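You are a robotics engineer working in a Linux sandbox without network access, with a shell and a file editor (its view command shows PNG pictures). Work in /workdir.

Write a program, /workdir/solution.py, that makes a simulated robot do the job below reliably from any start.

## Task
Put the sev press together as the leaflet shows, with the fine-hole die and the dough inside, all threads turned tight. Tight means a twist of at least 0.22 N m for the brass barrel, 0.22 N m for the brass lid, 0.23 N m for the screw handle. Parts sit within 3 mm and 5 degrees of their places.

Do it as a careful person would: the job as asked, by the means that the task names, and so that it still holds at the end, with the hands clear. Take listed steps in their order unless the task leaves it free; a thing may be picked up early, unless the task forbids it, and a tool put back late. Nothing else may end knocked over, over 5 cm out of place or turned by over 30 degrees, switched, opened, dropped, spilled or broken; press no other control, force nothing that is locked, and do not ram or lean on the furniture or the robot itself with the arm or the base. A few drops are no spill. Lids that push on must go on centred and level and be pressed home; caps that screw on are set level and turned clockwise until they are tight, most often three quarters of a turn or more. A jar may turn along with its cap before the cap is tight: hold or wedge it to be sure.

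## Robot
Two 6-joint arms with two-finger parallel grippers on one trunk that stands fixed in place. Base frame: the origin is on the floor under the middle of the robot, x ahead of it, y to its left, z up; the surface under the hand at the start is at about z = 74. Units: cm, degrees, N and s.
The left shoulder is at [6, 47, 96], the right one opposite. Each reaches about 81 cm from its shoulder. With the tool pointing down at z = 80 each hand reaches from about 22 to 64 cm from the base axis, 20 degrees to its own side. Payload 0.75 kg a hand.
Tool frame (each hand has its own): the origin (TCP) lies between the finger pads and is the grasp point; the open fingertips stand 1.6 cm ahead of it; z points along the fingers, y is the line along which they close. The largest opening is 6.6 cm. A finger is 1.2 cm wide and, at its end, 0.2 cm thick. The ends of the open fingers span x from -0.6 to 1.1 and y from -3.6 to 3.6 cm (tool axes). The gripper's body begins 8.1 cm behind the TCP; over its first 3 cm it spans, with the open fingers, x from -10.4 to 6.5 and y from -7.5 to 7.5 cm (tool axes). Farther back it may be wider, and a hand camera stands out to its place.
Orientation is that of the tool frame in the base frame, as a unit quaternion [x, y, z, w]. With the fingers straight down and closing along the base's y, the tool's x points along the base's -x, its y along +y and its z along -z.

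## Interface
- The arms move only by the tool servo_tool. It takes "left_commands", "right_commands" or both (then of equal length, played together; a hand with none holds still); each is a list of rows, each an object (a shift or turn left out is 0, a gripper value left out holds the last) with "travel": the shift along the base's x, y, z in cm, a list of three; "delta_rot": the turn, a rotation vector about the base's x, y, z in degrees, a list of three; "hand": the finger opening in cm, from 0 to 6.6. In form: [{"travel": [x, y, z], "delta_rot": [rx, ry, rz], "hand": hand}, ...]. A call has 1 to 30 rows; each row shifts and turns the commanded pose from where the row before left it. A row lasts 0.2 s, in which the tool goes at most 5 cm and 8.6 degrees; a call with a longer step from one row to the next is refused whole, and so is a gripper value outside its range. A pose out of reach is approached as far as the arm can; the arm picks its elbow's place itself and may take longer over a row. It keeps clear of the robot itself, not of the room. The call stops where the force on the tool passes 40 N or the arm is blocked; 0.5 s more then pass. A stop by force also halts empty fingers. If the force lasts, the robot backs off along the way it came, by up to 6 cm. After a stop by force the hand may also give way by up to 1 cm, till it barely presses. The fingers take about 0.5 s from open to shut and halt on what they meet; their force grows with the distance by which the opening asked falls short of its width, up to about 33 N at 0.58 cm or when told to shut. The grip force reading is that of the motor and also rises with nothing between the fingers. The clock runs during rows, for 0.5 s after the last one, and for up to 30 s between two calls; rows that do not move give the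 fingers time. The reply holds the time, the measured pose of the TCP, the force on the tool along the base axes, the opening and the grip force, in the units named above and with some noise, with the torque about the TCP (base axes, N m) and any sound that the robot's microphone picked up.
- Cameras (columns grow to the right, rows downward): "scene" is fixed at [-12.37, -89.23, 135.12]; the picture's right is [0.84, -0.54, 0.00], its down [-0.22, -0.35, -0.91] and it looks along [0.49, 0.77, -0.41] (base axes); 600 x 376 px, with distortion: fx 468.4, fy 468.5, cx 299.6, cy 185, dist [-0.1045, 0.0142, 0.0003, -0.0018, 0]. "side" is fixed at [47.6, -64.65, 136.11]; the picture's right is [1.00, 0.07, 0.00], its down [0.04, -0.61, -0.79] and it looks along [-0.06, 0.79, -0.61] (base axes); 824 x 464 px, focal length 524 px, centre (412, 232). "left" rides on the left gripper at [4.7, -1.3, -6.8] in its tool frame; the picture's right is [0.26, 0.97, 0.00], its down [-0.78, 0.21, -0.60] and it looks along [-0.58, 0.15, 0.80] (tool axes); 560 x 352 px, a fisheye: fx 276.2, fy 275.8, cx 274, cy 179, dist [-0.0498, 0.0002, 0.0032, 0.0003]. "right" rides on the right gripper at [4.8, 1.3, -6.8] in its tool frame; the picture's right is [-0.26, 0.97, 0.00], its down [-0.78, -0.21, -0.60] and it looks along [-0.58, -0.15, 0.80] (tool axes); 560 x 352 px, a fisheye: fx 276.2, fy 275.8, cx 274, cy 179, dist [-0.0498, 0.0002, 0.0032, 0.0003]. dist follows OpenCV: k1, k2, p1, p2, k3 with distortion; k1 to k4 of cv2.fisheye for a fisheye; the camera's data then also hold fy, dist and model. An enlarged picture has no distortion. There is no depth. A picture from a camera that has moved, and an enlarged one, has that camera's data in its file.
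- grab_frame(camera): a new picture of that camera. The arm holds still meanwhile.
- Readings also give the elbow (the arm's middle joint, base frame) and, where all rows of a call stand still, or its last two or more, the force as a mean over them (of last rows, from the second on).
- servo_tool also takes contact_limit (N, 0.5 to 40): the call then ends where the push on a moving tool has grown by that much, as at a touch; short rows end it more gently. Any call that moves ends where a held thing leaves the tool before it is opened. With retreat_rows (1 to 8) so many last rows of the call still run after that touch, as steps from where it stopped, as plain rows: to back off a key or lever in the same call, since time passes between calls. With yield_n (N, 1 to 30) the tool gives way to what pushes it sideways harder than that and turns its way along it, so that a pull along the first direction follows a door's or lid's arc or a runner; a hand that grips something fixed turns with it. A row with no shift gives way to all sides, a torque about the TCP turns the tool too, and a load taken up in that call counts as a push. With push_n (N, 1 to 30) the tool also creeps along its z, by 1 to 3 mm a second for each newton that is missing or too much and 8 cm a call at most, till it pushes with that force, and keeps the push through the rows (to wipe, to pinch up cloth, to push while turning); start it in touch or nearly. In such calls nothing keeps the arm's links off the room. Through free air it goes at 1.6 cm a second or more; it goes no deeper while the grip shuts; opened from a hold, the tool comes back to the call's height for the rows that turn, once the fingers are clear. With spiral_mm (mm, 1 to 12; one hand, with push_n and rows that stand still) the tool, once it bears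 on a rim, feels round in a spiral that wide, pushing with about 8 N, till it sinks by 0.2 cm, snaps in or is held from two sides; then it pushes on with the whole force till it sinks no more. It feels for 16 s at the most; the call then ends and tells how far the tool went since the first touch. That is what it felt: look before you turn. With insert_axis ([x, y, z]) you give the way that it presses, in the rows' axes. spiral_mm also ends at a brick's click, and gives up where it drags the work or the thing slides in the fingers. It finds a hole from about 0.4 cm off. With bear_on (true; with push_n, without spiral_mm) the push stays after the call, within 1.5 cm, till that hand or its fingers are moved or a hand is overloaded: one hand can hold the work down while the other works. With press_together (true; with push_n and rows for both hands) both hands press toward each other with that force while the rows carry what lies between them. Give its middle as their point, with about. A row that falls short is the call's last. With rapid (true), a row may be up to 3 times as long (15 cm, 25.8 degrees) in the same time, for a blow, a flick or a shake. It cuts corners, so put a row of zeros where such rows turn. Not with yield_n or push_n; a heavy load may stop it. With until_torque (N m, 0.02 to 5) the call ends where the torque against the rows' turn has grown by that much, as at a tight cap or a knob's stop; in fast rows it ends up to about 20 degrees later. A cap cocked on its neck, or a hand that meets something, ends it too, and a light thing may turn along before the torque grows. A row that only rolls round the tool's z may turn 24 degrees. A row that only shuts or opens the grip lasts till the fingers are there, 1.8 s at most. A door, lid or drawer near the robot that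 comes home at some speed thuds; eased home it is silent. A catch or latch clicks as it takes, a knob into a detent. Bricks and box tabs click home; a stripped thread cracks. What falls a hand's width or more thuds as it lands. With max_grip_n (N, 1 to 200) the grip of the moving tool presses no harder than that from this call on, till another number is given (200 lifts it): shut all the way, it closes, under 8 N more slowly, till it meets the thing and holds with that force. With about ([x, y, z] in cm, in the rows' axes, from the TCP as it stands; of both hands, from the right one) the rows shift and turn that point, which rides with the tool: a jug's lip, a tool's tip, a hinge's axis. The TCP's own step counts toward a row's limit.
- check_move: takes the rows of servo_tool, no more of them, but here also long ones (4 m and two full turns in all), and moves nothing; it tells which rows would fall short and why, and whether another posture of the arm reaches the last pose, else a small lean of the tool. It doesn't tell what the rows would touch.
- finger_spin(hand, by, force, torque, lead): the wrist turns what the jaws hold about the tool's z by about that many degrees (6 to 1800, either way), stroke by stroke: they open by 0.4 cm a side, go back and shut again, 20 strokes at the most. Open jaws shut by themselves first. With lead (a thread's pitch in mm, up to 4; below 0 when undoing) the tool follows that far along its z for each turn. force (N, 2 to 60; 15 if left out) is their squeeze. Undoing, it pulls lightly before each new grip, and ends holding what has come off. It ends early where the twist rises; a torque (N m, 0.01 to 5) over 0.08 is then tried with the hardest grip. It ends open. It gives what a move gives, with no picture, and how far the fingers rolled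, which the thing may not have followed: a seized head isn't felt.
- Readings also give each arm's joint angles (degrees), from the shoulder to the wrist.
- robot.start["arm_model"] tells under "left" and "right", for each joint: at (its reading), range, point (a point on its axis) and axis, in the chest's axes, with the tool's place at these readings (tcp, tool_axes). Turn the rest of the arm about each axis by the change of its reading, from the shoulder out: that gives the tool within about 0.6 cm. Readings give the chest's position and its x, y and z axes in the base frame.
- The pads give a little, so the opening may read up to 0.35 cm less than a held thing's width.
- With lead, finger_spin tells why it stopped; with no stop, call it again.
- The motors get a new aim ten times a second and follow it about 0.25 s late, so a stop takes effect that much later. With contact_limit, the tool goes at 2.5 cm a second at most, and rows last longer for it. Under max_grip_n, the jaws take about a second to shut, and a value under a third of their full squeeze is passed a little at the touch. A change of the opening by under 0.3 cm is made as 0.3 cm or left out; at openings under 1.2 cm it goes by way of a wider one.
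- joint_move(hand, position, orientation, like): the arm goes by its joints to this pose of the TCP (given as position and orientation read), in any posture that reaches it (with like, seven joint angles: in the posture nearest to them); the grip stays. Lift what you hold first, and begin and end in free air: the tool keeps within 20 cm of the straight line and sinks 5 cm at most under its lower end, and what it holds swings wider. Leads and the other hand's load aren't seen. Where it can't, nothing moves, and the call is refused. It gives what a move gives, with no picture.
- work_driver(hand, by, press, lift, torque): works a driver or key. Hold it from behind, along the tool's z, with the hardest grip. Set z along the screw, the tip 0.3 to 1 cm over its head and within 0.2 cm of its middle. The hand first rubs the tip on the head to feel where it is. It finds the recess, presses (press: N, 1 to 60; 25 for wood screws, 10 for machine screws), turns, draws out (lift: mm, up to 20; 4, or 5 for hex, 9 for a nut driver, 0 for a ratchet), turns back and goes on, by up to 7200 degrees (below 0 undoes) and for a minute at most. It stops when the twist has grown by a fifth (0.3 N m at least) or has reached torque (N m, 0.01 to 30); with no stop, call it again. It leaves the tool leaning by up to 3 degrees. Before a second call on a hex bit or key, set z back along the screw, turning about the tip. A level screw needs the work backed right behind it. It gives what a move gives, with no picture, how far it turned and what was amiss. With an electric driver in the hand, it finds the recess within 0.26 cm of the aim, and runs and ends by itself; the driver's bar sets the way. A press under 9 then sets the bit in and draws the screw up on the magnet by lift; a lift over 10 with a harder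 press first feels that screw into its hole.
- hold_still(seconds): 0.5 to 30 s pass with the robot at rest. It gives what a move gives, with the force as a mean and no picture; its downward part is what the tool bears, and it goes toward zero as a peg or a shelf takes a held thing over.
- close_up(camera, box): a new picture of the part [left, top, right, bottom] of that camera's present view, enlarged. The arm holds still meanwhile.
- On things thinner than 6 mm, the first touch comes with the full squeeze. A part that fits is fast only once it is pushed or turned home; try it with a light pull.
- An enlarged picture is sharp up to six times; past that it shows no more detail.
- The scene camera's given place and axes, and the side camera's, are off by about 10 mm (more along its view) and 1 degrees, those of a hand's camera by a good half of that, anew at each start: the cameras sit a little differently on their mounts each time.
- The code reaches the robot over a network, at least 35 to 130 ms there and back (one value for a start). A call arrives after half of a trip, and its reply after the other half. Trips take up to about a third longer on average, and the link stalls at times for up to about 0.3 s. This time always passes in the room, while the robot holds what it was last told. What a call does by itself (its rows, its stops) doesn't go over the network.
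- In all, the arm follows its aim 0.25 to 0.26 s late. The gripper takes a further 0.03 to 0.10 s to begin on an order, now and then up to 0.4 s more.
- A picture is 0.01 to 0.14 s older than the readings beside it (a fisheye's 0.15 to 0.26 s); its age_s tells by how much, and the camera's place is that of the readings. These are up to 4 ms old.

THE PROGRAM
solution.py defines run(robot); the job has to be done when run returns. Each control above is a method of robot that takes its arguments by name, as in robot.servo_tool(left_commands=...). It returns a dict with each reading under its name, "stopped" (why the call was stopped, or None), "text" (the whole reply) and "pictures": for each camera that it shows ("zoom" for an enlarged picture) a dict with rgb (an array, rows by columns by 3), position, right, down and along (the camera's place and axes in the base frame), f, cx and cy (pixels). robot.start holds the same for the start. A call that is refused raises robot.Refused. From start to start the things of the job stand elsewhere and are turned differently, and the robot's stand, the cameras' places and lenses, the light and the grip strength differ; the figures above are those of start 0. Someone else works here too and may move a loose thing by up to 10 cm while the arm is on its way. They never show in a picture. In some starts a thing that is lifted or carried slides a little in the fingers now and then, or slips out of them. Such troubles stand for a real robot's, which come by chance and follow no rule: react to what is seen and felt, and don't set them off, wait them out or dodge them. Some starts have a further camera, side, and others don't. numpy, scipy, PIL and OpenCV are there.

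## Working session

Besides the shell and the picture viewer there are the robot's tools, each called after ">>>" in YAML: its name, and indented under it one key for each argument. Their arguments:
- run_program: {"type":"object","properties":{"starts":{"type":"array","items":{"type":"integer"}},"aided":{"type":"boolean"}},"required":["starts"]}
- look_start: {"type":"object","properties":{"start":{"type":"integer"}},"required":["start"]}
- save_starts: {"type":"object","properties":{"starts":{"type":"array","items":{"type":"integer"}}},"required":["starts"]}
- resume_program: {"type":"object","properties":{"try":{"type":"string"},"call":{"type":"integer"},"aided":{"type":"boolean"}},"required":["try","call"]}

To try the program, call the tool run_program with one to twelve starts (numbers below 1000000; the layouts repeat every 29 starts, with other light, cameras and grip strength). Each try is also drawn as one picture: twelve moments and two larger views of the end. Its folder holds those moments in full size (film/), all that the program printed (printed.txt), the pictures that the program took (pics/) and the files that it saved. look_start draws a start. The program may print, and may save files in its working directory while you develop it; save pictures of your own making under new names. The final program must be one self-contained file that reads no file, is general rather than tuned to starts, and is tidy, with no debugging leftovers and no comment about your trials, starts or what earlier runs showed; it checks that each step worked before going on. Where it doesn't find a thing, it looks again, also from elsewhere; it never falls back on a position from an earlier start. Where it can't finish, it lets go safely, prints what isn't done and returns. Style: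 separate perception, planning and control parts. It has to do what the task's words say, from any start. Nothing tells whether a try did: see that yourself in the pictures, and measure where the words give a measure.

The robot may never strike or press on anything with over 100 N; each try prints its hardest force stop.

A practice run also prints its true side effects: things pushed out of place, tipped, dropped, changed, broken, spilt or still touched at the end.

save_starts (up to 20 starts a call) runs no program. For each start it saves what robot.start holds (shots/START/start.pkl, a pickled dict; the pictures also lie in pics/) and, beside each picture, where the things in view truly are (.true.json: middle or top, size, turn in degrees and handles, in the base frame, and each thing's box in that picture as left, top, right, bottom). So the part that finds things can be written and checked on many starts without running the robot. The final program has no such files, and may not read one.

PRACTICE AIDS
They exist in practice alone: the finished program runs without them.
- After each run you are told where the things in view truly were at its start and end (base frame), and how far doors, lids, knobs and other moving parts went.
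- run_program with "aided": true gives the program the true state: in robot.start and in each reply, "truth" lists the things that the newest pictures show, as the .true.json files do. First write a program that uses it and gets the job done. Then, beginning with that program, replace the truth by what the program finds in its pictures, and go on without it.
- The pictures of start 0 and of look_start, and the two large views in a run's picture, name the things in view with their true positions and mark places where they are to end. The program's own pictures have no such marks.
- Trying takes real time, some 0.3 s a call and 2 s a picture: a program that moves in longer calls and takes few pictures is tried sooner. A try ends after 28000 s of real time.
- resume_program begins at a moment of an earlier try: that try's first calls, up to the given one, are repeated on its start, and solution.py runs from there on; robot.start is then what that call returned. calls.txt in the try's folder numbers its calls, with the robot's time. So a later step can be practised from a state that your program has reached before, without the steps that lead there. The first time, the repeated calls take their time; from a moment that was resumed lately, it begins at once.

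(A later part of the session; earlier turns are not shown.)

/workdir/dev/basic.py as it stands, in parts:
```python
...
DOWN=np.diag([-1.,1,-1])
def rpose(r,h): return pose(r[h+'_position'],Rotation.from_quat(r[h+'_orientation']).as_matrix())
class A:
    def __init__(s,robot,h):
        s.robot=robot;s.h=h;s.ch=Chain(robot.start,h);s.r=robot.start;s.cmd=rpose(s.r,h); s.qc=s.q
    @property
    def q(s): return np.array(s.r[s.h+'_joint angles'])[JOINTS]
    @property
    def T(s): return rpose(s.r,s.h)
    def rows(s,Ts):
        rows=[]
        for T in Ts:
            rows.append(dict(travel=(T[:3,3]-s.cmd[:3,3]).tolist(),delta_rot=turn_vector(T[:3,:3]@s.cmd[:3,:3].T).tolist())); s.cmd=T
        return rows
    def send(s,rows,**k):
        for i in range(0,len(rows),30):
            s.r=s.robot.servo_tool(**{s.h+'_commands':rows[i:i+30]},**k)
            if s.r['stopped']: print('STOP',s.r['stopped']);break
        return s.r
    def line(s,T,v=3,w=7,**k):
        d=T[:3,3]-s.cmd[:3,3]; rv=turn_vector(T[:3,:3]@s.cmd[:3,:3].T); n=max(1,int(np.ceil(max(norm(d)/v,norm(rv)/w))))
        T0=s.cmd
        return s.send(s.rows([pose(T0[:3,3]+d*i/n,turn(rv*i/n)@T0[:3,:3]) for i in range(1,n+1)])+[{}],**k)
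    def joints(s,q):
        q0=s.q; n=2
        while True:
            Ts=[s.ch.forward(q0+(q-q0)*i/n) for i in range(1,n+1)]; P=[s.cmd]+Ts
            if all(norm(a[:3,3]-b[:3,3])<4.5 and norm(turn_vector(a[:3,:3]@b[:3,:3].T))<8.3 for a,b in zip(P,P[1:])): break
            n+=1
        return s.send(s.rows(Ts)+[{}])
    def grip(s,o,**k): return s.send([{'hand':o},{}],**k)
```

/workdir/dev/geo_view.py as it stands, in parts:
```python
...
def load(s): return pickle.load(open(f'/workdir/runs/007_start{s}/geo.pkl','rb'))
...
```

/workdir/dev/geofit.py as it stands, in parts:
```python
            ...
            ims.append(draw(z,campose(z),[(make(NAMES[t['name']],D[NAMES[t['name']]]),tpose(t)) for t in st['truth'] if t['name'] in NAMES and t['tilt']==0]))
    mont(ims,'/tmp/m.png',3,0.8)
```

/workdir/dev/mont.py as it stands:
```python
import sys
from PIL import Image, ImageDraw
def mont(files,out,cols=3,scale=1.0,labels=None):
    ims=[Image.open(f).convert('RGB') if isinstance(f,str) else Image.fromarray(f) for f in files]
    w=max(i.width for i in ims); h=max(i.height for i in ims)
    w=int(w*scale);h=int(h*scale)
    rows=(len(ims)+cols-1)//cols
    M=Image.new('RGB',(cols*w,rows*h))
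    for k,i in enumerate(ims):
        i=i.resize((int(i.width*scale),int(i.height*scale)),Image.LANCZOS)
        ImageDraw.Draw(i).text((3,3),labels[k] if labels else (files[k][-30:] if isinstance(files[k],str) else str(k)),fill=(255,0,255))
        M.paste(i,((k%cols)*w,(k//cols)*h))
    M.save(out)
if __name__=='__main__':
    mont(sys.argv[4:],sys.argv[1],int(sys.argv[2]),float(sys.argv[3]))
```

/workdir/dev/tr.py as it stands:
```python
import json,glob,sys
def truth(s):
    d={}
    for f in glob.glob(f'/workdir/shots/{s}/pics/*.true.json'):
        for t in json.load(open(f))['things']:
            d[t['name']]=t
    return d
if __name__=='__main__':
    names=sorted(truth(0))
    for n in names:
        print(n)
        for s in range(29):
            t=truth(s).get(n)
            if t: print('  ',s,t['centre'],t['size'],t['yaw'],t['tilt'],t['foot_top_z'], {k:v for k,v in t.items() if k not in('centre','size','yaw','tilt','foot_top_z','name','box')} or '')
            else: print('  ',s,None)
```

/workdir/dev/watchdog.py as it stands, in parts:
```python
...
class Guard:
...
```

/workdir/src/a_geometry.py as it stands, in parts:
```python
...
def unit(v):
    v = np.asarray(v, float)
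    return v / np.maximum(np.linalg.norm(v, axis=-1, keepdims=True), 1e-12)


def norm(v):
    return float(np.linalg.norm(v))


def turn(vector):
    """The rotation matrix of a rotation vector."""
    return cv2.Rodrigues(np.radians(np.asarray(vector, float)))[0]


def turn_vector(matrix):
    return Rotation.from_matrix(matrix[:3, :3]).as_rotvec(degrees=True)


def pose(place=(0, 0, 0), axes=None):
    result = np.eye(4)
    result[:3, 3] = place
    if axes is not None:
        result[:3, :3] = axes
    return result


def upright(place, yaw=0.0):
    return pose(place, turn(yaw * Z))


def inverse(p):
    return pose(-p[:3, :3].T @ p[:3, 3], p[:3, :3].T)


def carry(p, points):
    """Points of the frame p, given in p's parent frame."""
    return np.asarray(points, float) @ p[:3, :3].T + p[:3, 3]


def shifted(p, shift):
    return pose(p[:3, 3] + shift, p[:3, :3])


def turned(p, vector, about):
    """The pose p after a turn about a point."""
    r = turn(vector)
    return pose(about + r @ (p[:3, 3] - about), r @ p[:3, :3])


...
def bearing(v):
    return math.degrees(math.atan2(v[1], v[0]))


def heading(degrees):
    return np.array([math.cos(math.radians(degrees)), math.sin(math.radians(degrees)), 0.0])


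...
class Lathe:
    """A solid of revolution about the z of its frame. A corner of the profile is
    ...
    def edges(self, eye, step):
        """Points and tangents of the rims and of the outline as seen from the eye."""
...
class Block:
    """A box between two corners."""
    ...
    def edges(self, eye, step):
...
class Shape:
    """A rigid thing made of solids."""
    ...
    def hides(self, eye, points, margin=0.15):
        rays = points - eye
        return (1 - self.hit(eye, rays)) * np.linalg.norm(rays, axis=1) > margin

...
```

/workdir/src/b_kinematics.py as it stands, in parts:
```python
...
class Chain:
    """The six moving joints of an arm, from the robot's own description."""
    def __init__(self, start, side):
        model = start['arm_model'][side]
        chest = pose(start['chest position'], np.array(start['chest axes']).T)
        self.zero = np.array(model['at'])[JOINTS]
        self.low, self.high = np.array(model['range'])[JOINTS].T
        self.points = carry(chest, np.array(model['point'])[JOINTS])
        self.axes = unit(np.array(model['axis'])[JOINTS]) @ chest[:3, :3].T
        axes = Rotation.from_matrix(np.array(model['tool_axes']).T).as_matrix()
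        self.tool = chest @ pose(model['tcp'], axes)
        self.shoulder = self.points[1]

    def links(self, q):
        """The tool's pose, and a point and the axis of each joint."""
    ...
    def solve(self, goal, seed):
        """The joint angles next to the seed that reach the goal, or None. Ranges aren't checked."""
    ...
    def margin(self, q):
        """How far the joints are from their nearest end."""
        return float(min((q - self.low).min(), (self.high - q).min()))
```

```bash
cd /workdir; cat > src/c_models.py <<'E'
from b_kinematics import *  # DEV

# ======================================================================================
# The things of the job. Each has its origin in the middle of its foot and z upward.
# ======================================================================================

PIN_X = 7.75


def _post(x):
    return Lathe([(0.88, 1.0), (0.88, 4.45), (0.37, 4.45), (0.37, 6.1), (0.2, 6.4), (0, 6.4)], [1], pose((x, 0, 0)), 'steel')


def _hole(x):
    return Lathe([(0.43, 1.0), (0.44, 1.0)], [0], pose((x, 0, 0)))


STAND = Shape(Block((-9.45, -6.2, 0.05), (9.45, 6.2, 0.95), 'red'),
              Lathe([(4.35, 1.0), (4.35, 1.4), (4.1, 1.4), (4.1, 1.0)], [1], stuff='steel'),
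              _post(-PIN_X), _post(PIN_X))
DISH = Shape(Lathe([(0, 0), (4.0, 0), (4.0, 0.7), (5.52, 1.17), (5.9, 2.7), (5.7, 2.7), (5.35, 1.25), (4.05, 0.85),
                    (3.9, 0.2), (0, 0.2)], [3, 4, 5, 7], stuff='steel'))
YOKE = Shape(Lathe([(2.0, 0), (3.6, 0), (3.6, 1.2), (2.72, 1.2), (2.72, 2.4), (2.53, 2.4), (2.53, 1.85), (2.0, 1.85),
                    (2.0, 0)], [0, 1, 2, 3, 4, 7]),
             Block((3.4, -1.07, 0), (8.95, 1.07, 1.0)), Block((-8.95, -1.07, 0), (-3.4, 1.07, 1.0)),
             _hole(-PIN_X), _hole(PIN_X))
DIE = Shape(Lathe([(0, 0), (2.48, 0), (2.48, 1.4), (2.3, 1.35), (2.3, 0.2), (0, 0.2)], [1, 2, 3]))
BARREL = Shape(Lathe([(2.9, 0), (3.17, 0), (3.17, 1.2), (2.74, 1.2), (2.74, 8.6), (2.56, 8.6), (2.56, 1.2), (2.85, 1.0),
                      (2.9, 0)], [0, 1, 2, 3, 4, 5]))
DOUGH = Shape(Lathe([(0, 0), (1.5, 0), (1.92, 0.18), (2.1, 0.6), (2.1, 5.0), (1.92, 5.42), (1.5, 5.6), (0, 5.6)], [],
                    stuff='dough'))
PISTON = Shape(Lathe([(0, 0), (2.48, 0), (2.48, 0.8), (0.69, 0.8), (0.69, 3.15), (0.5, 3.35), (0, 3.35)], [1, 2, 3, 5]))
LID = Shape(Lathe([(2.85, 0), (3.17, 0), (3.17, 1.35), (1.47, 1.35), (1.47, 4.0), (0.69, 4.0), (0.5, 3.8), (0.5, 1.0),
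                   (2.85, 1.0), (2.85, 0)], [1, 2, 3, 4, 6]))
HANDLE = Shape(Lathe([(0, 0), (0.3, 0), (0.47, 0.2), (0.47, 5.9)], [1], stuff='steel'),
               Lathe([(0, 5.9), (1.2, 5.9), (1.2, 7.6), (1.0, 7.8), (0, 7.8)], [1, 3]),
               Lathe([(0, -5), (0.46, -5), (0.66, -4.75), (0.66, 4.75), (0.46, 5), (0, 5)], [1, 4],
                     pose((0, 0, 6.82), turn(90 * Y)), 'brown'))
DIE_BOARD = Shape(Block((-11, -15, 0), (11, 15, 1), 'wood'))
BARREL_BOARD = Shape(Block((-9.5, -13, 0), (9.5, 13, 1), 'wood'),
                     Lathe([(1.4, 1.0), (1.4, 4.2), (0.7, 4.2), (0.55, 4.0), (0.55, 1.0)], [1, 3], pose((0, -9.5, 0)), 'wood'))
E
cat > src/d_vision.py <<'E'
from c_models import *  # DEV

# ======================================================================================
# Perception, part 1: pictures, and fitting the things' edges to them.
# ======================================================================================


def sample(image, uv):
    """The image's values at pixel positions of any array shape; the last axis holds the channels."""
    flat = uv.reshape(-1, 2).astype(np.float32)
    count = len(flat)
    if not count:
        return np.zeros(uv.shape[:-1] + (image.shape[2] if image.ndim == 3 else 1,), np.float32)
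    flat = np.vstack([flat, np.zeros((-count % 1024, 2), np.float32)]).reshape(-1, 1024, 2)
    values = cv2.remap(image, flat, None, cv2.INTER_LINEAR)
    return values.reshape(flat.shape[0] * 1024, -1)[:count].reshape(*uv.shape[:-1], -1)


class Estimate:
    """A pose with its uncertainty: shifts of its pivot and turns about that, in base axes."""

    def __init__(self, guess, spread=None, pivot=(0, 0, 0), axes=None):
        self.pose, self.guess, self.pivot = guess.copy(), guess.copy(), np.array(pivot, float)
        self.weight = self.covariance = None
        if spread is not None:
            spread = np.asarray(spread, float)
            self.covariance = np.diag(spread ** 2) if spread.ndim == 1 else spread
            if axes is not None:
                frame = np.kron(np.eye(2), axes)
                self.covariance = frame @ self.covariance @ frame.T
            self.weight = np.linalg.inv(self.covariance)

    @property
    def centre(self):
        return carry(self.pose, self.pivot)

    @property
    def offset(self):
        return np.r_[self.centre - carry(self.guess, self.pivot), turn_vector(self.pose[:3, :3] @ self.guess[:3, :3].T)]

    def step(self, change):
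        self.pose = shifted(turned(self.pose, change[3:], self.centre), change[:3])


class View:
    """A picture with its lens. eye is the estimate of where the camera truly was."""

    def __init__(self, picture):
        self.rgb = np.asarray(picture['rgb'])
        self.height, self.width = self.rgb.shape[:2]
        axes = np.array([picture['right'], picture['down'], picture['along']]).T
        self.read = pose(picture['position'], Rotation.from_matrix(axes).as_matrix())
        self.eye = Estimate(self.read)
        self.focal = np.array([picture['f'], picture.get('fy', picture['f'])], float)
        self.middle = np.array([picture['cx'], picture['cy']], float)
        self.lens = picture.get('model')
        self.dist = np.asarray(picture.get('dist', np.zeros(5)), float)
        self.usable = np.ones((self.height, self.width), np.uint8)
        self._slopes = {}

    def pixels(self, points):
        """Where points of the camera's frame show."""
        x, y, z = points[..., 0], points[..., 1], points[..., 2]
        if self.lens == 'fisheye':
            r = np.hypot(x, y) + 1e-9
            a = np.minimum(np.arctan2(r, z), 1.5)
            k, s = self.dist, a * a
            scale = a * (1 + s * (k[0] + s * (k[1] + s * (k[2] + s * k[3])))) / r
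            return np.stack([x * scale, y * scale], -1) * self.focal + self.middle
        z = np.maximum(z, 1e-3)
        x, y = x / z, y / z
        if self.lens == 'radial':
            k1, k2, p1, p2, k3 = self.dist
            s = np.minimum(x * x + y * y, 1.5)
            scale = 1 + s * (k1 + s * (k2 + s * k3))
            x, y = (x * scale + 2 * p1 * x * y + p2 * (s + 2 * x * x), y * scale + 2 * p2 * x * y + p1 * (s + 2 * y * y))
        return np.stack([x, y], -1) * self.focal + self.middle

    def project(self, points):
        """Where points of the base frame show."""
        return self.pixels(carry(inverse(self.eye.pose), points))

    def rays(self, uv):
        """Unit directions, in the camera's frame, of pixels."""
        uv = np.asarray(uv, float)
        flat = uv.reshape(-1, 1, 2)
        matrix = np.array([[self.focal[0], 0, self.middle[0]], [0, self.focal[1], self.middle[1]], [0, 0, 1]])
        if self.lens == 'fisheye':
            xy = cv2.fisheye.undistortPoints(flat, matrix, self.dist)
        else:
            xy = cv2.undistortPoints(flat, matrix, self.dist)
        return unit(np.c_[xy.reshape(-1, 2), np.ones(len(flat))]).reshape(*uv.shape[:-1], 3)

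    def shows(self, uv):
        return sample(self.usable, np.clip(uv, -9, 9999))[..., 0] > 0

    def slope(self, uv, normals, blur):
        """The change of colour per pixel across the normals."""
        if blur not in self._slopes:
            smooth = cv2.GaussianBlur(np.sqrt(self.rgb.astype(np.float32)), (0, 0), blur)
            self._slopes[blur] = [cv2.Sobel(smooth, cv2.CV_32F, *order, scale=blur / 8) for order in ((1, 0), (0, 1))]
        du, dv = self._slopes[blur]
        return np.linalg.norm(sample(du, uv) * normals[..., :1] + sample(dv, uv) * normals[..., 1:], axis=-1)


class Sight:
    """One thing in one view; in_front lists the (shape, estimate) pairs that may hide it."""

    def __init__(self, view, shape, estimate, in_front=()):
        self.view, self.shape, self.estimate, self.in_front = view, shape, estimate, in_front
        self.points = np.zeros((0, 3))
        self.agreement = 0.0

    def trace(self, spacing=4.0):
        """Choose points on the edges that should show, about so many pixels apart."""
        view, place = self.view, self.estimate.pose
        eye = view.eye.pose[:3, 3]
        step = float(np.clip(spacing * norm(self.estimate.centre - eye) / view.focal[0], 0.1, 1.0))
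        points, tangents = self.shape.edges(carry(inverse(place), eye), step)
        world = carry(place, points)
        uv = view.project(world)
        keep = view.shows(uv)
        for shape, other in self.in_front:
            if other is not self.estimate and keep.any():
                back = inverse(other.pose)
                keep[keep] = ~shape.hides(carry(back, eye), carry(back, world[keep]))
        self.points, self.uv = points[keep], uv[keep]
        along = unit(view.project(carry(place, self.points + 0.01 * tangents[keep])) - self.uv)
        self.normals = np.c_[-along[:, 1], along[:, 0]]

    def search(self, reach):
        """Find the picture's strongest edges within reach of each point, across its own edge."""
        self.trace()
        blur = 0.8 if reach < 10 else 1.5
        offsets = np.arange(-reach, reach + 0.1, 0.5 if reach < 10 else 1.0)
        uv = self.uv[:, None] + offsets[:, None] * self.normals[:, None]
        slope = self.view.slope(uv, self.normals[:, None], blur)
        before, here, after = slope[:, :-2], slope[:, 1:-1], slope[:, 2:]
        peaks = np.where((here > before) & (here >= after) & self.view.shows(uv[:, 1:-1]), here, 0)
        where = offsets[1:-1] + 0.5 * (offsets[1] - offsets[0]) * (after - before) / np.maximum(2 * here - before - after, 1e-6)
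        best = np.argsort(-peaks, axis=1)[:, :5]
        strength = np.take_along_axis(peaks, best, 1) ** 2
        self.strength = strength / (strength + 0.25 ** 2)
        self.found = np.where(strength > 0, np.take_along_axis(where, best, 1), 0)

    def pull(self, blur):
        """For each point: its miss in pixels, its weight, and the miss's gradient in the base frame."""
        view = self.view
        world = carry(self.estimate.pose, self.points)
        local = carry(inverse(view.eye.pose), world)
        uv = view.pixels(local)
        gradient = np.stack([((view.pixels(local + 0.01 * e) - uv) * self.normals).sum(1) for e in np.eye(3)], 1) * 100
        misses = self.found - ((uv - self.uv) * self.normals).sum(1, keepdims=True)
        chance = self.strength * np.exp(-0.5 * (misses / blur) ** 2)
        total = chance.sum(1)
        self.agreement = float(chance.max(1).mean()) if len(total) else 0.0
        miss = (chance * misses).sum(1) / np.maximum(total, 1e-9)
        return world, miss, total / (total + 0.15), gradient @ view.eye.pose[:3, :3].T


def fit(sights, reach=8.0):
    """Move the uncertain estimates of things and cameras till the things' edges lie on the pictures' edges."""
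    free = []
    for sight in sights:
        for estimate in (sight.estimate, sight.view.eye):
            if estimate.weight is not None and estimate not in free:
                free.append(estimate)
    spans = {estimate: slice(6 * i, 6 * i + 6) for i, estimate in enumerate(free)}
    size = 6 * len(free)
    stages = [reach / 2 ** i for i in range(4) if reach / 2 ** i > 4] + [4.0, 3.0]
    for stage in stages:
        for sight in sights:
            sight.search(stage)
        for blur in np.geomspace(stage / 2, max(stage / 5, 0.8), 5):
            matrix, vector = np.zeros((size, size)), np.zeros(size)
            for estimate, span in spans.items():
                matrix[span, span] += estimate.weight
                vector[span] -= estimate.weight @ estimate.offset
            for sight in sights:
                world, miss, weight, gradient = sight.pull(blur)
                rows = np.zeros((len(miss), size))
                for estimate, sign in ((sight.estimate, 1), (sight.view.eye, -1)):
                    if estimate in spans:
                        lever = np.radians(np.cross(world - estimate.centre, gradient))
                        rows[:, spans[estimate]] += sign * np.c_[gradient, lever]
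                weight = weight / (EDGE_SLACK * blur) ** 2
                matrix += rows.T @ (rows * weight[:, None])
                vector += rows.T @ (miss * weight)
            if size:
                change = np.linalg.solve(matrix, vector)
                for estimate, span in spans.items():
                    estimate.step(change[span])
    if size:
        covariance = np.linalg.inv(matrix)
        for estimate, span in spans.items():
            estimate.covariance = covariance[span, span]


EDGE_SLACK = 2.5
E
cat > dev/common.py <<'E'
import sys,pickle,json,glob,os
sys.path.insert(0,'/workdir/dev'); sys.path.insert(0,'/workdir/src')
import numpy as np, cv2
from PIL import Image
from mont import mont
from tr import truth
np.set_printoptions(precision=2,suppress=True,linewidth=170)
def loadpic(f):
    p=json.load(open(f[:-4]+'.json')); p['rgb']=np.array(Image.open(f).convert('RGB')); return p
def overlay(view,sights,scale=1,crop=None):
    im=view.rgb.copy()
    if scale!=1: im=cv2.resize(im,None,fx=scale,fy=scale,interpolation=cv2.INTER_CUBIC)
    U=[]
    for s in sights:
        if s.view is not view: continue
        s.trace(); U.append(s.uv)
        for u,v in s.uv: cv2.circle(im,(int(((u+.5)*scale-.5)*16),int(((v+.5)*scale-.5)*16)),12,(0,0,255),-1,cv2.LINE_AA,4)
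    if crop and U and len(np.vstack(U)):
        U=np.vstack(U)*scale; lo=np.maximum(U.min(0)-crop,0).astype(int); hi=(U.max(0)+crop).astype(int); im=im[lo[1]:hi[1],lo[0]:hi[0]]
    return im
E
cat > dev/calfit.py <<'E'
from common import *
from d_vision import *
SH={'press stand':STAND,'catch dish':DISH,'brass yoke':YOKE,'fine-hole die':DIE,'star die':DIE,'brass piston':PISTON,'brass lid':LID,'die board':DIE_BOARD,'barrel board':BARREL_BOARD}
def mask(v):
    g=cv2.GaussianBlur(v.rgb,(0,0),1.5).astype(int); dark=((g.max(2)<85)&(g.max(2)-g.min(2)<18)).astype(np.uint8)
    dark=cv2.morphologyEx(dark,cv2.MORPH_OPEN,np.ones((7,7),np.uint8))
    v.usable=1-cv2.dilate(dark,np.ones((9,9),np.uint8)); v.usable[:2]=v.usable[-2:]=0; v.usable[:,:2]=v.usable[:,-2:]=0
def world(s):
    W=[]
    for n,t in truth(s).items():
        if n in SH and t['tilt']==0:
            W.append((SH[n],Estimate(upright(np.array(t['centre'][:2]+[t['foot_top_z'][0]]),t['yaw']),[.04,.04,.005,.01,.01,.3])))
    return W
def coarse(v,ss,g):
    for s in ss: s.trace(8)
    P=np.vstack([carry(s.estimate.pose,s.points) for s in ss]); N=np.vstack([s.normals for s in ss]); best=(-1,None); C=v.eye.pose
    for a in g:
        for b in g:
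          for c in (-3,0,3):
            E=C@pose(axes=turn([a,b,c])); uv=v.pixels(carry(inverse(E),P)); sl=v.slope(uv,N,2.5)*v.shows(uv); sc=(sl/(sl+.4)).mean()
            if sc>best[0]: best=(sc,E)
    v.eye.pose=best[1]
if __name__=='__main__':
  for arg in sys.argv[1:]:
    run,s=arg.split(':'); s=int(s); W=world(s); fixed=[(sh,Estimate(e.pose)) for sh,e in W]
    V=[];ims=[]
    for f in sorted(glob.glob(f'/workdir/runs/{run}/pics/*.png')):
        h=f[:-4].split('_')[-1]
        if h not in('left','right'): continue
        v=View(loadpic(f)); mask(v); v.eye=Estimate(v.read,[1.5]*3+[5]*3); v.h=h; v.f=f
        ss=[Sight(v,sh,e,fixed) for sh,e in fixed]; coarse(v,ss,np.arange(-8,8.1,1)); fit(ss,16); fit(ss,8)
        n=np.array([len(x.points) for x in ss]); v.ag=(n*[x.agreement for x in ss]).sum()/n.sum(); V.append(v)
    good=[v for v in V if v.ag>0.3]
    for k in range(0,len(good),12):
        if k==0: fit([Sight(v,sh,e,W) for v in good[::3] for sh,e in W],4); fixed=[(sh,Estimate(e.pose)) for sh,e in W]; print([e.offset[[0,1,5]] for _,e in W])
    for v in good:
        ss=[Sight(v,sh,e,fixed) for sh,e in fixed]; fit(ss,4); ims.append(overlay(v,ss))
    for v in V[:14]+V[-4:]: print(v.h,round(v.ag,2),v.eye.offset,np.sqrt(np.diag(v.eye.covariance)))
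    print(len(V),len(good))
    pickle.dump([(v.h,v.read,v.eye.pose,v.eye.covariance,v.f) for v in good],open(f'/workdir/dev/cal_{s}.pkl','wb'))
    mont(ims[1::5][:6],f'/tmp/c{s}.png',3,1)
E
cd dev; time timeout 500 python3 calfit.py 008_start4:4
```

```text
[array([ 0.03, -0.09,  0.06]), array([-0.01,  0.01,  0.  ]), array([ 0.03,  0.06, -0.13]), array([ 0.03,  0.02, -0.  ]), array([ 0.02, -0.09, -0.  ]), array([-0.01,  0.  , -0.  ]), array([-0.03,  0.01,  0.02]), array([-0.01,  0.04, -0.  ]), array([-0.05,  0.03, -0.01])]
left 0.6 [ 0.1   0.05  0.04  0.53  1.65 -0.94] [0.12 0.08 0.08 0.1  0.2  0.05]
right 0.72 [ 0.89  0.28  0.01 -3.09 -0.69  1.36] [0.15 0.11 0.11 0.16 0.27 0.08]
left 0.63 [ 0.1   0.17 -0.16  0.86  1.25 -0.95] [0.1  0.06 0.05 0.1  0.2  0.06]
left 0.6 [ 0.24 -0.17 -0.07  0.17  1.63 -1.05] [0.1  0.08 0.06 0.15 0.18 0.07]
left 0.7 [ 0.17  0.24 -0.01  0.77  0.82 -1.  ] [0.09 0.05 0.06 0.09 0.22 0.07]
left 0.55 [ 0.33 -0.12 -0.29 -0.03  1.51 -0.93] [0.06 0.04 0.05 0.11 0.13 0.06]
left 0.63 [ 0.2   0.24 -0.23  0.88  0.83 -1.  ] [0.08 0.04 0.04 0.08 0.17 0.05]
left 0.59 [ 0.33  0.07 -0.1  -0.01  1.78 -1.02] [0.07 0.05 0.04 0.09 0.14 0.06]
left 0.55 [ 0.16 -0.11 -0.17 -0.16  1.1  -1.34] [0.07 0.05 0.06 0.12 0.14 0.06]
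left 0.65 [ 0.06  0.24 -0.18  0.84  0.72 -1.12] [0.16 0.07 0.06 0.1  0.28 0.06]
left 0.61 [ 0.31 -0.01 -0.13 -0.21  1.41 -1.29] [0.07 0.05 0.05 0.1  0.15 0.06]
left 0.64 [ 0.36  0.1   0.1   0.4   1.92 -1.06] [0.1  0.06 0.04 0.08 0.19 0.05]
left 0.61 [ 0.11  0.08  0.03 -0.22  0.37 -1.25] [0.09 0.03 0.05 0.07 0.21 0.05]
left 0.59 [ 0.1   0.12 -0.3   2.03  1.02  0.35] [0.07 0.09 0.1  0.1  0.17 0.12]
left 0.54 [ 0.14  0.08  0.06 -1.4   1.1  -0.74] [0.07 0.06 0.05 0.18 0.14 0.1 ]
left 0.55 [ 0.22  0.11  0.2   0.04  2.65 -0.  ] [0.1  0.1  0.1  0.23 0.2  0.12]
left 0.58 [ 0.05 -0.07  0.04  0.42  0.34 -0.46] [0.07 0.03 0.07 0.06 0.14 0.07]
left 0.62 [ 0.18  0.05  0.06 -0.44  1.32 -1.07] [0.1  0.06 0.1  0.1  0.21 0.08]
34 34
real	0m16.652s
user	0m16.271s
sys	0m0.536s
```

View /tmp/c4.png

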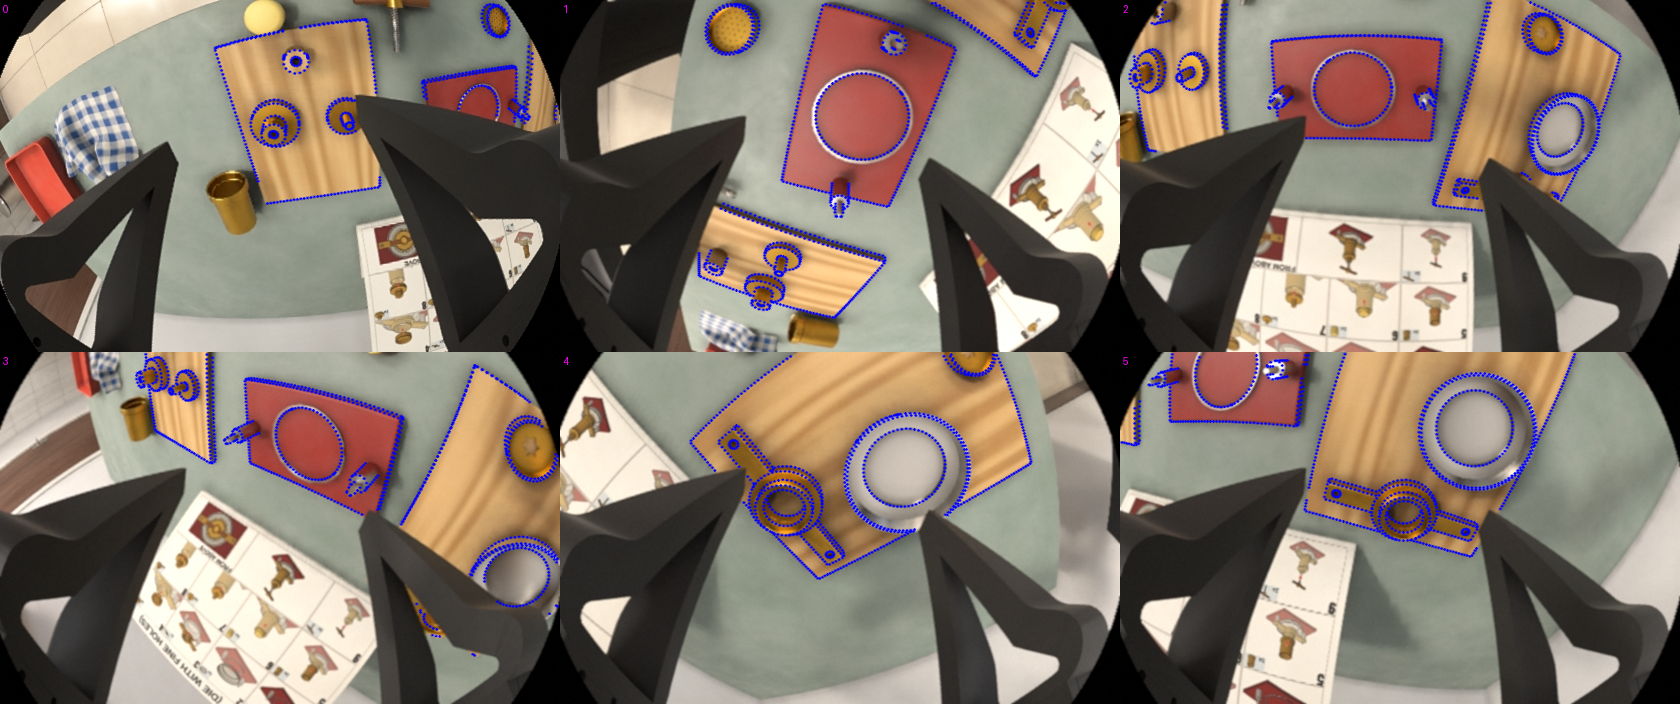

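```bash
cd /workdir/dev; (timeout 300 python3 calfit.py 008_start6:6 | tail -n 1 & timeout 300 python3 calfit.py 008_start22:22 | tail -n 1; wait); cat > errfit.py <<'E'
from common import *
from d_vision import *
st=pickle.load(open('/workdir/shots/4/start.pkl','rb'))
from basic import rpose
MOUNT={h:inverse(rpose(st,h))@View(st['pictures'][h]).read for h in('left','right')}
if __name__=='__main__':
  for h in MOUNT: print(h,MOUNT[h][:3].round(3).tolist())
  for s,h in((4,'left'),(6,'left'),(22,'left'),(22,'right')):
    st=pickle.load(open(f'/workdir/shots/{s}/start.pkl','rb')); ch=Chain(st,h)
    rows=[]
    for hh,read,true,cov,f in pickle.load(open(f'cal_{s}.pkl','rb')):
        if hh!=h: continue
        T=read@inverse(MOUNT[h]); sol=[]
        for q6 in(-120,0,120):
            q=ch.solve(T,np.r_[ch.zero[:5],q6])
            if q is not None and ch.margin(q)>-1: sol.append(q)
        if not sol: continue
        q=sol[0]; _,P,A=ch.links(q); c=read[:3,3]
        J=np.vstack([np.radians(np.cross(A,c-P)).T,A.T])
        e=np.r_[true[:3,3]-c,turn_vector(true[:3,:3]@read[:3,:3].T)]
        R=T[:3,:3]; M=np.kron(np.eye(2),R)
        # gravity torque (arbitrary masses at link middles)
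        ms=[(1,(P[1]+P[2])/2,.8),(2,(P[2]+P[4])/2,.8),(4,P[4]+(T[:3,3]-P[4])*.4,.8)]
        tau=np.array([sum(m*np.cross(x-P[i],-Z)@A[i] for j,x,m in ms if j>=i) for i in range(6)])/10
        rows.append((q,e,J,M,tau,cov+np.diag([.03]*3+[.05]*3)**2,R))
    print('==',s,h,len(rows),'raw rms',np.sqrt(np.mean([r[1]**2 for r in rows],0)))
    models={'mount':lambda q,J,M,t:M,'mount+base':lambda q,J,M,t:np.c_[M,np.eye(6)],'mount+joint':lambda q,J,M,t:np.c_[M,J[:,:5]],
      'mount+joint+grav':lambda q,J,M,t:np.c_[M,J[:,:5],(J*t)[:,1:5]],
      'm+j+g+gain':lambda q,J,M,t:np.c_[M,J[:,:5],(J*t)[:,1:5],J*(q-ch.zero)/100],
      'm+j+g+sin':lambda q,J,M,t:np.c_[M,J[:,:5],(J*t)[:,1:5],J*np.sin(np.radians(q)),J*np.cos(np.radians(q))]}
    for n,m in models.items():
        L=[np.linalg.inv(np.linalg.cholesky(r[5])) for r in rows]; B=[m(r[0],r[2],r[3],r[4]) for r in rows]
        A_=np.vstack([l@b for l,b in zip(L,B)]); b_=np.concatenate([l@r[1] for l,r in zip(L,rows)])
        x=np.linalg.solve(A_.T@A_+0.1*np.eye(A_.shape[1]),A_.T@b_); res=np.array([r[1]-b@x for r,b in zip(rows,B)])
        print(f'{n:18s}',np.sqrt((res**2).mean(0)),'chi',round(np.sqrt(np.mean((A_@x-b_)**2)),2), x if n in('mount+joint','mount+joint+grav') else '')
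E
timeout 200 python3 errfit.py
```

```text
34 34
44 44
left [[0.255, -0.776, -0.577, 4.804], [0.967, 0.205, 0.152, -1.303], [0.0, -0.597, 0.802, -6.791]]
right [[-0.259, -0.775, -0.576, 4.871], [0.966, -0.209, -0.153, 1.337], [-0.002, -0.596, 0.803, -6.769]]
== 4 left 33 raw rms [0.19 0.18 0.13 0.75 1.32 0.91]
mount              [0.24 0.13 0.13 0.44 0.75 0.23] chi 4.0 
mount+base         [0.12 0.1  0.13 0.36 0.23 0.22] chi 2.56 
mount+joint        [0.12 0.13 0.11 0.2  0.23 0.13] chi 1.75 [ 0.1  -0.04 -0.05 -0.23  0.73  1.41 -0.44  0.36 -0.34  0.53  0.62]
mount+joint+grav   [0.11 0.13 0.11 0.2  0.2  0.12] chi 1.62 [ 0.12 -0.04 -0.14 -0.21  0.72  1.43 -0.45  0.94 -0.5   0.55  0.69 -0.05 -0.01 -0.43 -0.3 ]
m+j+g+gain         [0.11 0.12 0.1  0.21 0.2  0.1 ] chi 1.43 
m+j+g+sin          [0.11 0.12 0.1  0.21 0.2  0.1 ] chi 1.42 
== 6 left 32 raw rms [0.33 0.54 0.47 2.89 1.69 0.63]
mount              [0.38 0.46 0.32 2.13 2.05 0.7 ] chi 13.47 
mount+base         [0.19 0.17 0.25 0.39 0.84 0.54] chi 5.27 
mount+joint        [0.14 0.13 0.14 0.23 0.25 0.11] chi 1.33 [ 0.35 -0.16  0.09 -0.04 -0.27 -1.53  1.17  0.53 -0.46 -3.16  0.1 ]
mount+joint+grav   [0.15 0.13 0.13 0.22 0.27 0.11] chi 1.29 [ 0.35 -0.15 -0.01 -0.04 -0.28 -1.52  1.18  0.79 -0.61 -3.17  0.03 -0.02  0.04 -0.39 -0.53]
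m+j+g+gain         [0.15 0.12 0.12 0.21 0.29 0.13] chi 1.19 
m+j+g+sin          [0.15 0.12 0.11 0.21 0.29 0.13] chi 1.14 
== 22 left 33 raw rms [0.83 0.51 0.34 3.41 1.86 0.97]
mount              [0.59 0.63 0.38 2.82 2.49 0.82] chi 21.76 
mount+base         [0.42 0.45 0.37 0.95 1.3  0.83] chi 9.44 
mount+joint        [0.47 0.3  0.22 0.33 0.68 0.16] chi 3.8 [ 0.44  0.37 -0.57 -0.24 -0.2   0.16 -0.02 -0.65  1.61  2.37 -3.84]
mount+joint+grav   [0.33 0.31 0.15 0.43 0.49 0.15] chi 3.05 [ 0.38  0.3  -0.4  -0.27 -0.11  0.05  0.08 -2.08  2.21  2.23 -3.96  0.15 -0.06  1.58 -0.72]
m+j+g+gain         [0.33 0.25 0.17 0.42 0.52 0.27] chi 2.55 
m+j+g+sin          [0.32 0.26 0.17 0.43 0.52 0.26] chi 2.47 
== 22 right 9 raw rms [0.75 0.37 1.1  0.26 2.02 3.06]
mount              [0.36 0.34 0.29 0.34 1.82 0.11] chi 7.53 
mount+base         [0.08 0.06 0.17 0.13 0.26 0.11] chi 1.82 
mount+joint        [0.11 0.08 0.14 0.13 0.26 0.15] chi 1.71 [ 0.59 -0.62  0.26 -0.14 -0.14 -2.66  0.63  0.29  0.82 -1.77 -1.74]
mount+joint+grav   [0.11 0.07 0.14 0.13 0.22 0.14] chi 1.62 [ 0.6  -0.64  0.31 -0.15 -0.09 -2.65  0.65  0.48 -4.66 -1.81 -1.52 -0.01  1.44 -5.21  1.31]
m+j+g+gain         [0.09 0.07 0.12 0.1  0.18 0.09] chi 1.42 
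m+j+g+sin          [0.08 0.06 0.12 0.09 0.17 0.08] chi 1.38 
```

```bash
cd /workdir/dev
cat > reach.py <<'E'
from common import *
from b_kinematics import *
for s in range(29):
    st=pickle.load(open(f'/workdir/shots/{s}/start.pkl','rb')); t=truth(s)
    L,R=Chain(st,'left'),Chain(st,'right')
    if s<2:
        P=L.points; print(L.shoulder,R.shoulder,[round(norm(P[i]-P[j]),2) for i,j in((1,2),(2,4))],norm(L.tool[:3,3]-P[4]))
    d=lambda n:'%2.0f/%2.0f'%(norm((t[n]['centre']-L.shoulder)[:2]),norm((t[n]['centre']-R.shoulder)[:2]))
    print(s,L.shoulder.round(0),' '.join(n.split()[-1]+' '+d(n) for n in('press stand','catch dish','brass yoke','fine-hole die','brass barrel','dough roll','brass piston','brass lid','screw handle')))
E
python3 reach.py
```

```text
[ 5.96 47.   96.  ] [  6. -47.  96.] [30.58, 30.0] 19.974831664644384
0 [ 6. 47. 96.] stand 53/71 dish 35/94 yoke 47/96 die 30/74 barrel 85/53 roll 72/64 piston 65/54 lid 73/47 handle 80/62
[ 6.01 47.02 96.  ] [  6.01 -46.98  96.  ] [30.58, 30.0] 19.965572869316816
1 [ 6. 47. 96.] stand 69/61 dish 47/79 yoke 59/83 die 55/71 barrel 87/55 roll 102/41 piston 85/46 lid 93/42 handle 68/42
2 [ 6. 47. 96.] stand 59/57 dish 37/81 yoke 47/71 die 24/90 barrel 92/44 roll 84/49 piston 76/40 lid 84/34 handle 71/49
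3 [ 6. 47. 96.] stand 58/70 dish 42/93 yoke 59/105 die 44/79 barrel 56/51 roll 76/37 piston 72/54 lid 79/48 handle 50/62
4 [ 6. 47. 96.] stand 60/67 dish 44/90 yoke 56/93 die 47/63 barrel 98/53 roll 76/35 piston 76/51 lid 84/45 handle 63/48
5 [ 6. 47. 96.] stand 64/56 dish 44/78 yoke 55/81 die 50/68 barrel 88/48 roll 71/65 piston 83/41 lid 91/37 handle 61/48
6 [ 6. 47. 96.] stand 53/68 dish 38/92 yoke 50/94 die 26/98 barrel 87/40 roll 51/52 piston 69/50 lid 77/44 handle 63/40
7 [ 6. 47. 96.] stand 53/62 dish 35/86 yoke 51/96 die 45/57 barrel 95/56 roll 87/35 piston 71/43 lid 79/37 handle 77/54
8 [ 6. 47. 96.] stand 54/72 dish 36/97 yoke 50/97 die 39/83 barrel 84/66 roll 40/64 piston 65/53 lid 73/46 handle 71/36
9 [ 6. 47. 96.] stand 62/56 dish 37/81 yoke 50/74 die 45/58 barrel 108/51 roll 97/40 piston 76/40 lid 84/34 handle 68/33
10 [ 6. 47. 96.] stand 53/71 dish 40/96 yoke 52/98 die 38/73 barrel 78/62 roll 88/54 piston 68/57 lid 75/51 handle 64/53
11 [ 6. 47. 96.] stand 52/62 dish 34/91 yoke 46/92 die 34/72 barrel 64/65 roll 52/48 piston 67/47 lid 75/40 handle 81/54
12 [ 6. 47. 96.] stand 60/60 dish 40/83 yoke 52/84 die 25/88 barrel 76/55 roll 65/38 piston 78/44 lid 86/39 handle 84/28
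13 [ 6. 47. 96.] stand 64/62 dish 47/84 yoke 57/96 die 33/78 barrel 86/59 roll 80/64 piston 80/48 lid 88/43 handle 96/40
14 [ 6. 47. 96.] stand 68/55 dish 43/78 yoke 55/80 die 52/65 barrel 100/47 roll 84/60 piston 82/41 lid 91/37 handle 65/43
15 [ 6. 47. 96.] stand 55/76 dish 42/98 yoke 58/111 die 57/96 barrel 48/63 roll 66/70 piston 68/57 lid 75/50 handle 72/39
16 [ 6. 47. 96.] stand 51/64 dish 34/90 yoke 46/92 die 17/91 barrel 83/53 roll 54/79 piston 67/47 lid 75/40 handle 58/44
17 [ 6. 47. 96.] stand 51/60 dish 33/90 yoke 46/102 die 44/80 barrel 75/54 roll 66/63 piston 67/47 lid 75/40 handle 45/58
18 [ 6. 47. 96.] stand 50/62 dish 32/90 yoke 46/99 die 17/91 barrel 89/48 roll 75/55 piston 67/46 lid 75/39 handle 74/31
19 [ 6. 47. 96.] stand 69/68 dish 50/92 yoke 60/104 die 56/80 barrel 94/46 roll 69/47 piston 79/54 lid 87/49 handle 56/61
20 [ 6. 47. 96.] stand 47/70 dish 30/94 yoke 44/103 die 28/76 barrel 80/59 roll 68/60 piston 62/51 lid 70/43 handle 56/50
21 [ 6. 47. 96.] stand 68/63 dish 46/83 yoke 58/88 die 34/93 barrel 86/58 roll 100/48 piston 80/48 lid 88/43 handle 52/58
22 [ 6. 47. 96.] stand 48/66 dish 33/90 yoke 45/92 die 18/96 barrel 87/47 roll 59/70 piston 67/47 lid 75/40 handle 50/55
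23 [ 6. 47. 96.] stand 59/60 dish 40/88 yoke 52/90 die 45/76 barrel 100/43 roll 71/65 piston 74/47 lid 82/41 handle 89/36
24 [ 6. 47. 96.] stand 60/52 dish 41/77 yoke 52/80 die 26/76 barrel 89/42 roll 99/40 piston 80/36 lid 89/32 handle 77/28
25 [ 6. 47. 96.] stand 57/60 dish 38/87 yoke 51/95 die 43/71 barrel 88/54 roll 49/53 piston 73/47 lid 82/41 handle 66/64
26 [ 6. 47. 96.] stand 69/70 dish 48/91 yoke 64/101 die 31/96 barrel 82/36 roll 98/56 piston 79/55 lid 86/50 handle 73/48
27 [ 6. 47. 96.] stand 62/59 dish 41/82 yoke 56/95 die 49/57 barrel 100/52 roll 81/51 piston 78/44 lid 86/38 handle 66/42
28 [ 6. 47. 96.] stand 60/56 dish 41/81 yoke 52/85 die 45/70 barrel 93/31 roll 87/52 piston 78/44 lid 86/38 handle 77/27
```

```bash
cd /workdir
python3 - <<'E'
import re
s=open('/workdir/dev/basic.py').read()
s=s.replace("        while True:\n            Ts","        while n<150:\n            Ts").replace("q0=s.q; n=2","q0=s.ch.solve(s.cmd,s.q); q0=s.q if q0 is None else q0; n=2")
s=s.replace("            if s.r['stopped']","            extra(s.r)\n            if s.r['stopped']")
s=s.replace("class A:","""from watchdog import Guard
import time
def extra(r):
    ls=[l for l in r['text'].split('\\n') if not l.startswith(('time','left_','right_','chest')) and 'joints allow' not in l]
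    if ls: print('   TEXT',ls)
class A:""")
open('/workdir/dev/basic.py','w').write(s)
E
cat > solution.py <<'E'
import sys; sys.path.insert(0,'/workdir/dev')
from basic import *
np.set_printoptions(precision=2,suppress=True,linewidth=170)
def run(robot):
    robot=Guard(robot,total=400); t0=time.time()
    tr={t['name']:t for t in robot.start['truth']}
    S=np.array(tr['press stand']['centre']); yaw=tr['press stand']['yaw']; l,a=A(robot,'left'),A(robot,'right')
    l.line(pose([30,38,108],DOWN))
    post=S+7.75*heading(yaw); post[2]=78.2
    b=bearing(post-a.ch.shoulder); R=turn(b*Z)@turn(-35*Y)@DOWN
    T=pose(post,R); a.joints(a.ch.solve(shifted(T,14*Z),a.q)); print(a.q,a.T[:3,3],time.time()-t0,a.r['time'])
    robot.grab_frame(camera='right'); print(time.time()-t0)
    a.line(T,v=1.5); print(a.q,a.T[:3,3],a.r['right_contact_force'])
    robot.grab_frame(camera='right')
    a.grip(0); print(a.r['right_opening'])
    for i in range(6):
        a.line(shifted(a.cmd,[-2,0,0]),v=0.7); print(a.T[:3,3]-a.cmd[:3,3],a.r['right_contact_force'],a.r['right_torque'],a.r['right_opening'])
    a.grip(5); a.line(shifted(a.cmd,14*Z)); print(time.time()-t0,a.r['time'])
    r=robot.grab_frame(camera='right'); print([t for t in r['truth'] if 'stand' in t['name']])
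    # beyond reach
    a.line(shifted(a.cmd,14*heading(b)+[8,0,0])); print(a.T[:3,3]-a.cmd[:3,3],a.q)
    a.line(shifted(a.cmd,-14*heading(b)-[8,0,0])); print(a.T[:3,3]-a.cmd[:3,3],a.q)
E
```

```text
(no output)
```

>>> run_program:
  starts: [13]
  aided: true

```text
start 13: the program ran to its end; ended at 25 s after 17 calls; force stops 0; side effects: none; picture: runs/009_start13/film.png
truly, at the start (base frame, cm): press stand middle [47.7, -1.3, 77.2], turned -89.0 degrees; catch dish middle [47.7, 26.0, 76.3], turned -89.0 degrees; brass yoke middle [60.9, 32.2, 76.2], turned -103.0 degrees; fine-hole die middle [31.9, 26.7, 75.4], turned 28.0 degrees; dough roll middle [59.3, -12.3, 76.8], turned 67.0 degrees; brass piston middle [47.0, -22.0, 76.7], turned -90.0 degrees; brass barrel middle [58.7, -21.2, 78.0], turned -113.0 degrees; brass lid middle [46.3, -31.5, 77.0], turned -90.0 degrees; screw handle middle [45.5, -40.8, 75.2], turned 16.0 degrees; star die middle [36.6, 18.3, 75.7], turned -89.0 degrees; barrel board middle [47.5, -27.0, 76.1], turned -90.0 degrees; die board middle [48.3, 22.5, 74.5], turned -89.0 degrees
truly, at the end (base frame, cm): press stand middle [43.0, -3.4, 77.2], turned -112.0 degrees; catch dish middle [47.7, 26.0, 76.3], turned -89.0 degrees; brass yoke middle [60.9, 32.2, 76.2], turned -103.0 degrees; fine-hole die middle [31.9, 26.7, 75.4], turned 28.0 degrees; dough roll middle [59.3, -12.3, 76.8], turned 67.0 degrees; brass piston middle [47.0, -22.0, 76.7], turned -90.0 degrees; brass barrel middle [58.7, -21.2, 78.0], turned -113.0 degrees; brass lid middle [46.3, -31.5, 77.0], turned -90.0 degrees; screw handle middle [45.5, -40.8, 75.2], turned 16.0 degrees; barrel board middle [47.5, -27.0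, 76.1], turned -90.0 degrees; star die middle [36.6, 18.3, 75.7], turned -89.0 degrees; die board middle [48.3, 22.5, 74.5], turned -89.0 degrees; leaflet middle [75.9, -3.4, 87.3], turned -88.0 degrees
[41.6 23.5 90.9  1.7 30.6 -1.7] [47.8  -9.45 92.34] 2.6335835456848145 5.3
3.5583596229553223
[41.7 38.6 95.9  5.  10.6 -5.2] [47.73 -9.37 78.3 ] [0.0, 0.0, 2.0]
1.77
[ 0.72 -0.31  0.08] [11.1, 8.6, 0.0] [0.34, 0.28, -0.01] 1.77
[ 1.16 -0.89 -0.03] [10.2, 6.3, 0.1] [0.33, 0.15, -0.07] 1.77
[ 1.52 -1.29 -0.13] [10.9, 4.3, 0.2] [0.21, 0.03, -0.02] 1.75
[ 1.58 -1.61 -0.3 ] [8.8, 1.9, 0.0] [0.23, -0.06, -0.07] 1.75
[ 1.58 -1.85 -0.51] [11.4, 1.5, -0.1] [0.12, 0.06, -0.09] 1.75
   TEXT ['stopped in row 4 (right hand): the held thing left the tool; the commanded pose is now the measured one']
STOP stopped in row 4 (right hand): the held thing left the tool; the commanded pose is now the measured one
[-0.37 -0.39 -0.7 ] [0.7, 0.3, -0.8] [0.04, 0.05, 0.04] 0.0
17.020493507385254 21.0
[{'name': 'press stand', 'centre': [43.0, -3.4, 77.2], 'size': [19.0, 12.5, 6.4], 'yaw': -112.0, 'tilt': 0, 'foot_top_z': [74.0, 80.4]}]
[-0.51 -0.13 -1.38] [45.  48.4 49.2 -1.3 49.   3.1]
[-0.19 -0.2  -1.41] [ 54.6  12.3 111.2 -16.   24.7  24.8]
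```

```bash
cd /workdir; cat > solution.py <<'E'
import sys; sys.path.insert(0,'/workdir/dev')
from basic import *
np.set_printoptions(precision=2,suppress=True,linewidth=170)
def run(robot):
    robot=Guard(robot,total=400); t0=time.time()
    tr={t['name']:t for t in robot.start['truth']}
    S=np.array(tr['press stand']['centre']); yaw=tr['press stand']['yaw']; l,a=A(robot,'left'),A(robot,'right')
    l.line(pose([30,38,108],DOWN))
    post=S+7.75*heading(yaw); post[2]=77.3
    b=bearing(post-a.ch.shoulder); R=turn(b*Z)@turn(-10*Y)@turn(45*Z)@DOWN
    T=pose(post,R); a.joints(a.ch.solve(shifted(T,14*Z),a.q)); print(a.q)
    a.line(T,v=1.5); 
    a.grip(0); print(a.r['right_opening'])
    for i in range(8):
        a.line(shifted(a.cmd,[-2,0.5,0]),v=0.7); print(a.T[:3,3]-a.cmd[:3,3],a.r['right_contact_force'],a.r['right_opening'])
    a.line(a.T); a.grip(5); a.line(shifted(a.cmd,14*Z))
E
cd dev; cat > ortho.py <<'E'
from common import *
from d_vision import *
acc=np.zeros((400,600,3));w=np.zeros((400,600,1))+1e-6
g=np.stack(np.meshgrid(60-np.arange(600)*.2,90-np.arange(400)*.2),-1); P=np.dstack([g[...,1],g[...,0],np.full((400,600),74.)])
from calfit import mask
for h,read,true,cov,f in pickle.load(open('cal_4.pkl','rb')):
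    v=View(loadpic(f)); mask(v); v.eye.pose=true; uv=v.project(P); d=P-true[:3,3]
    ww=(v.shows(uv)*(np.abs(d[...,2])/np.linalg.norm(d,axis=-1))**12)[...,None]; acc+=ww*sample(v.rgb,uv); w+=ww
im=(acc/w).astype(np.uint8)
for x in range(10,91,10): cv2.putText(im,str(x),(0,int((90-x)*5)),0,.4,(255,0,255)); im[min(399,int((90-x)*5)),::6]=(255,0,255)
Image.fromarray(im).resize((900,600)).save('/tmp/m.png')
E
python3 ortho.py
```

```text
(no output)
```

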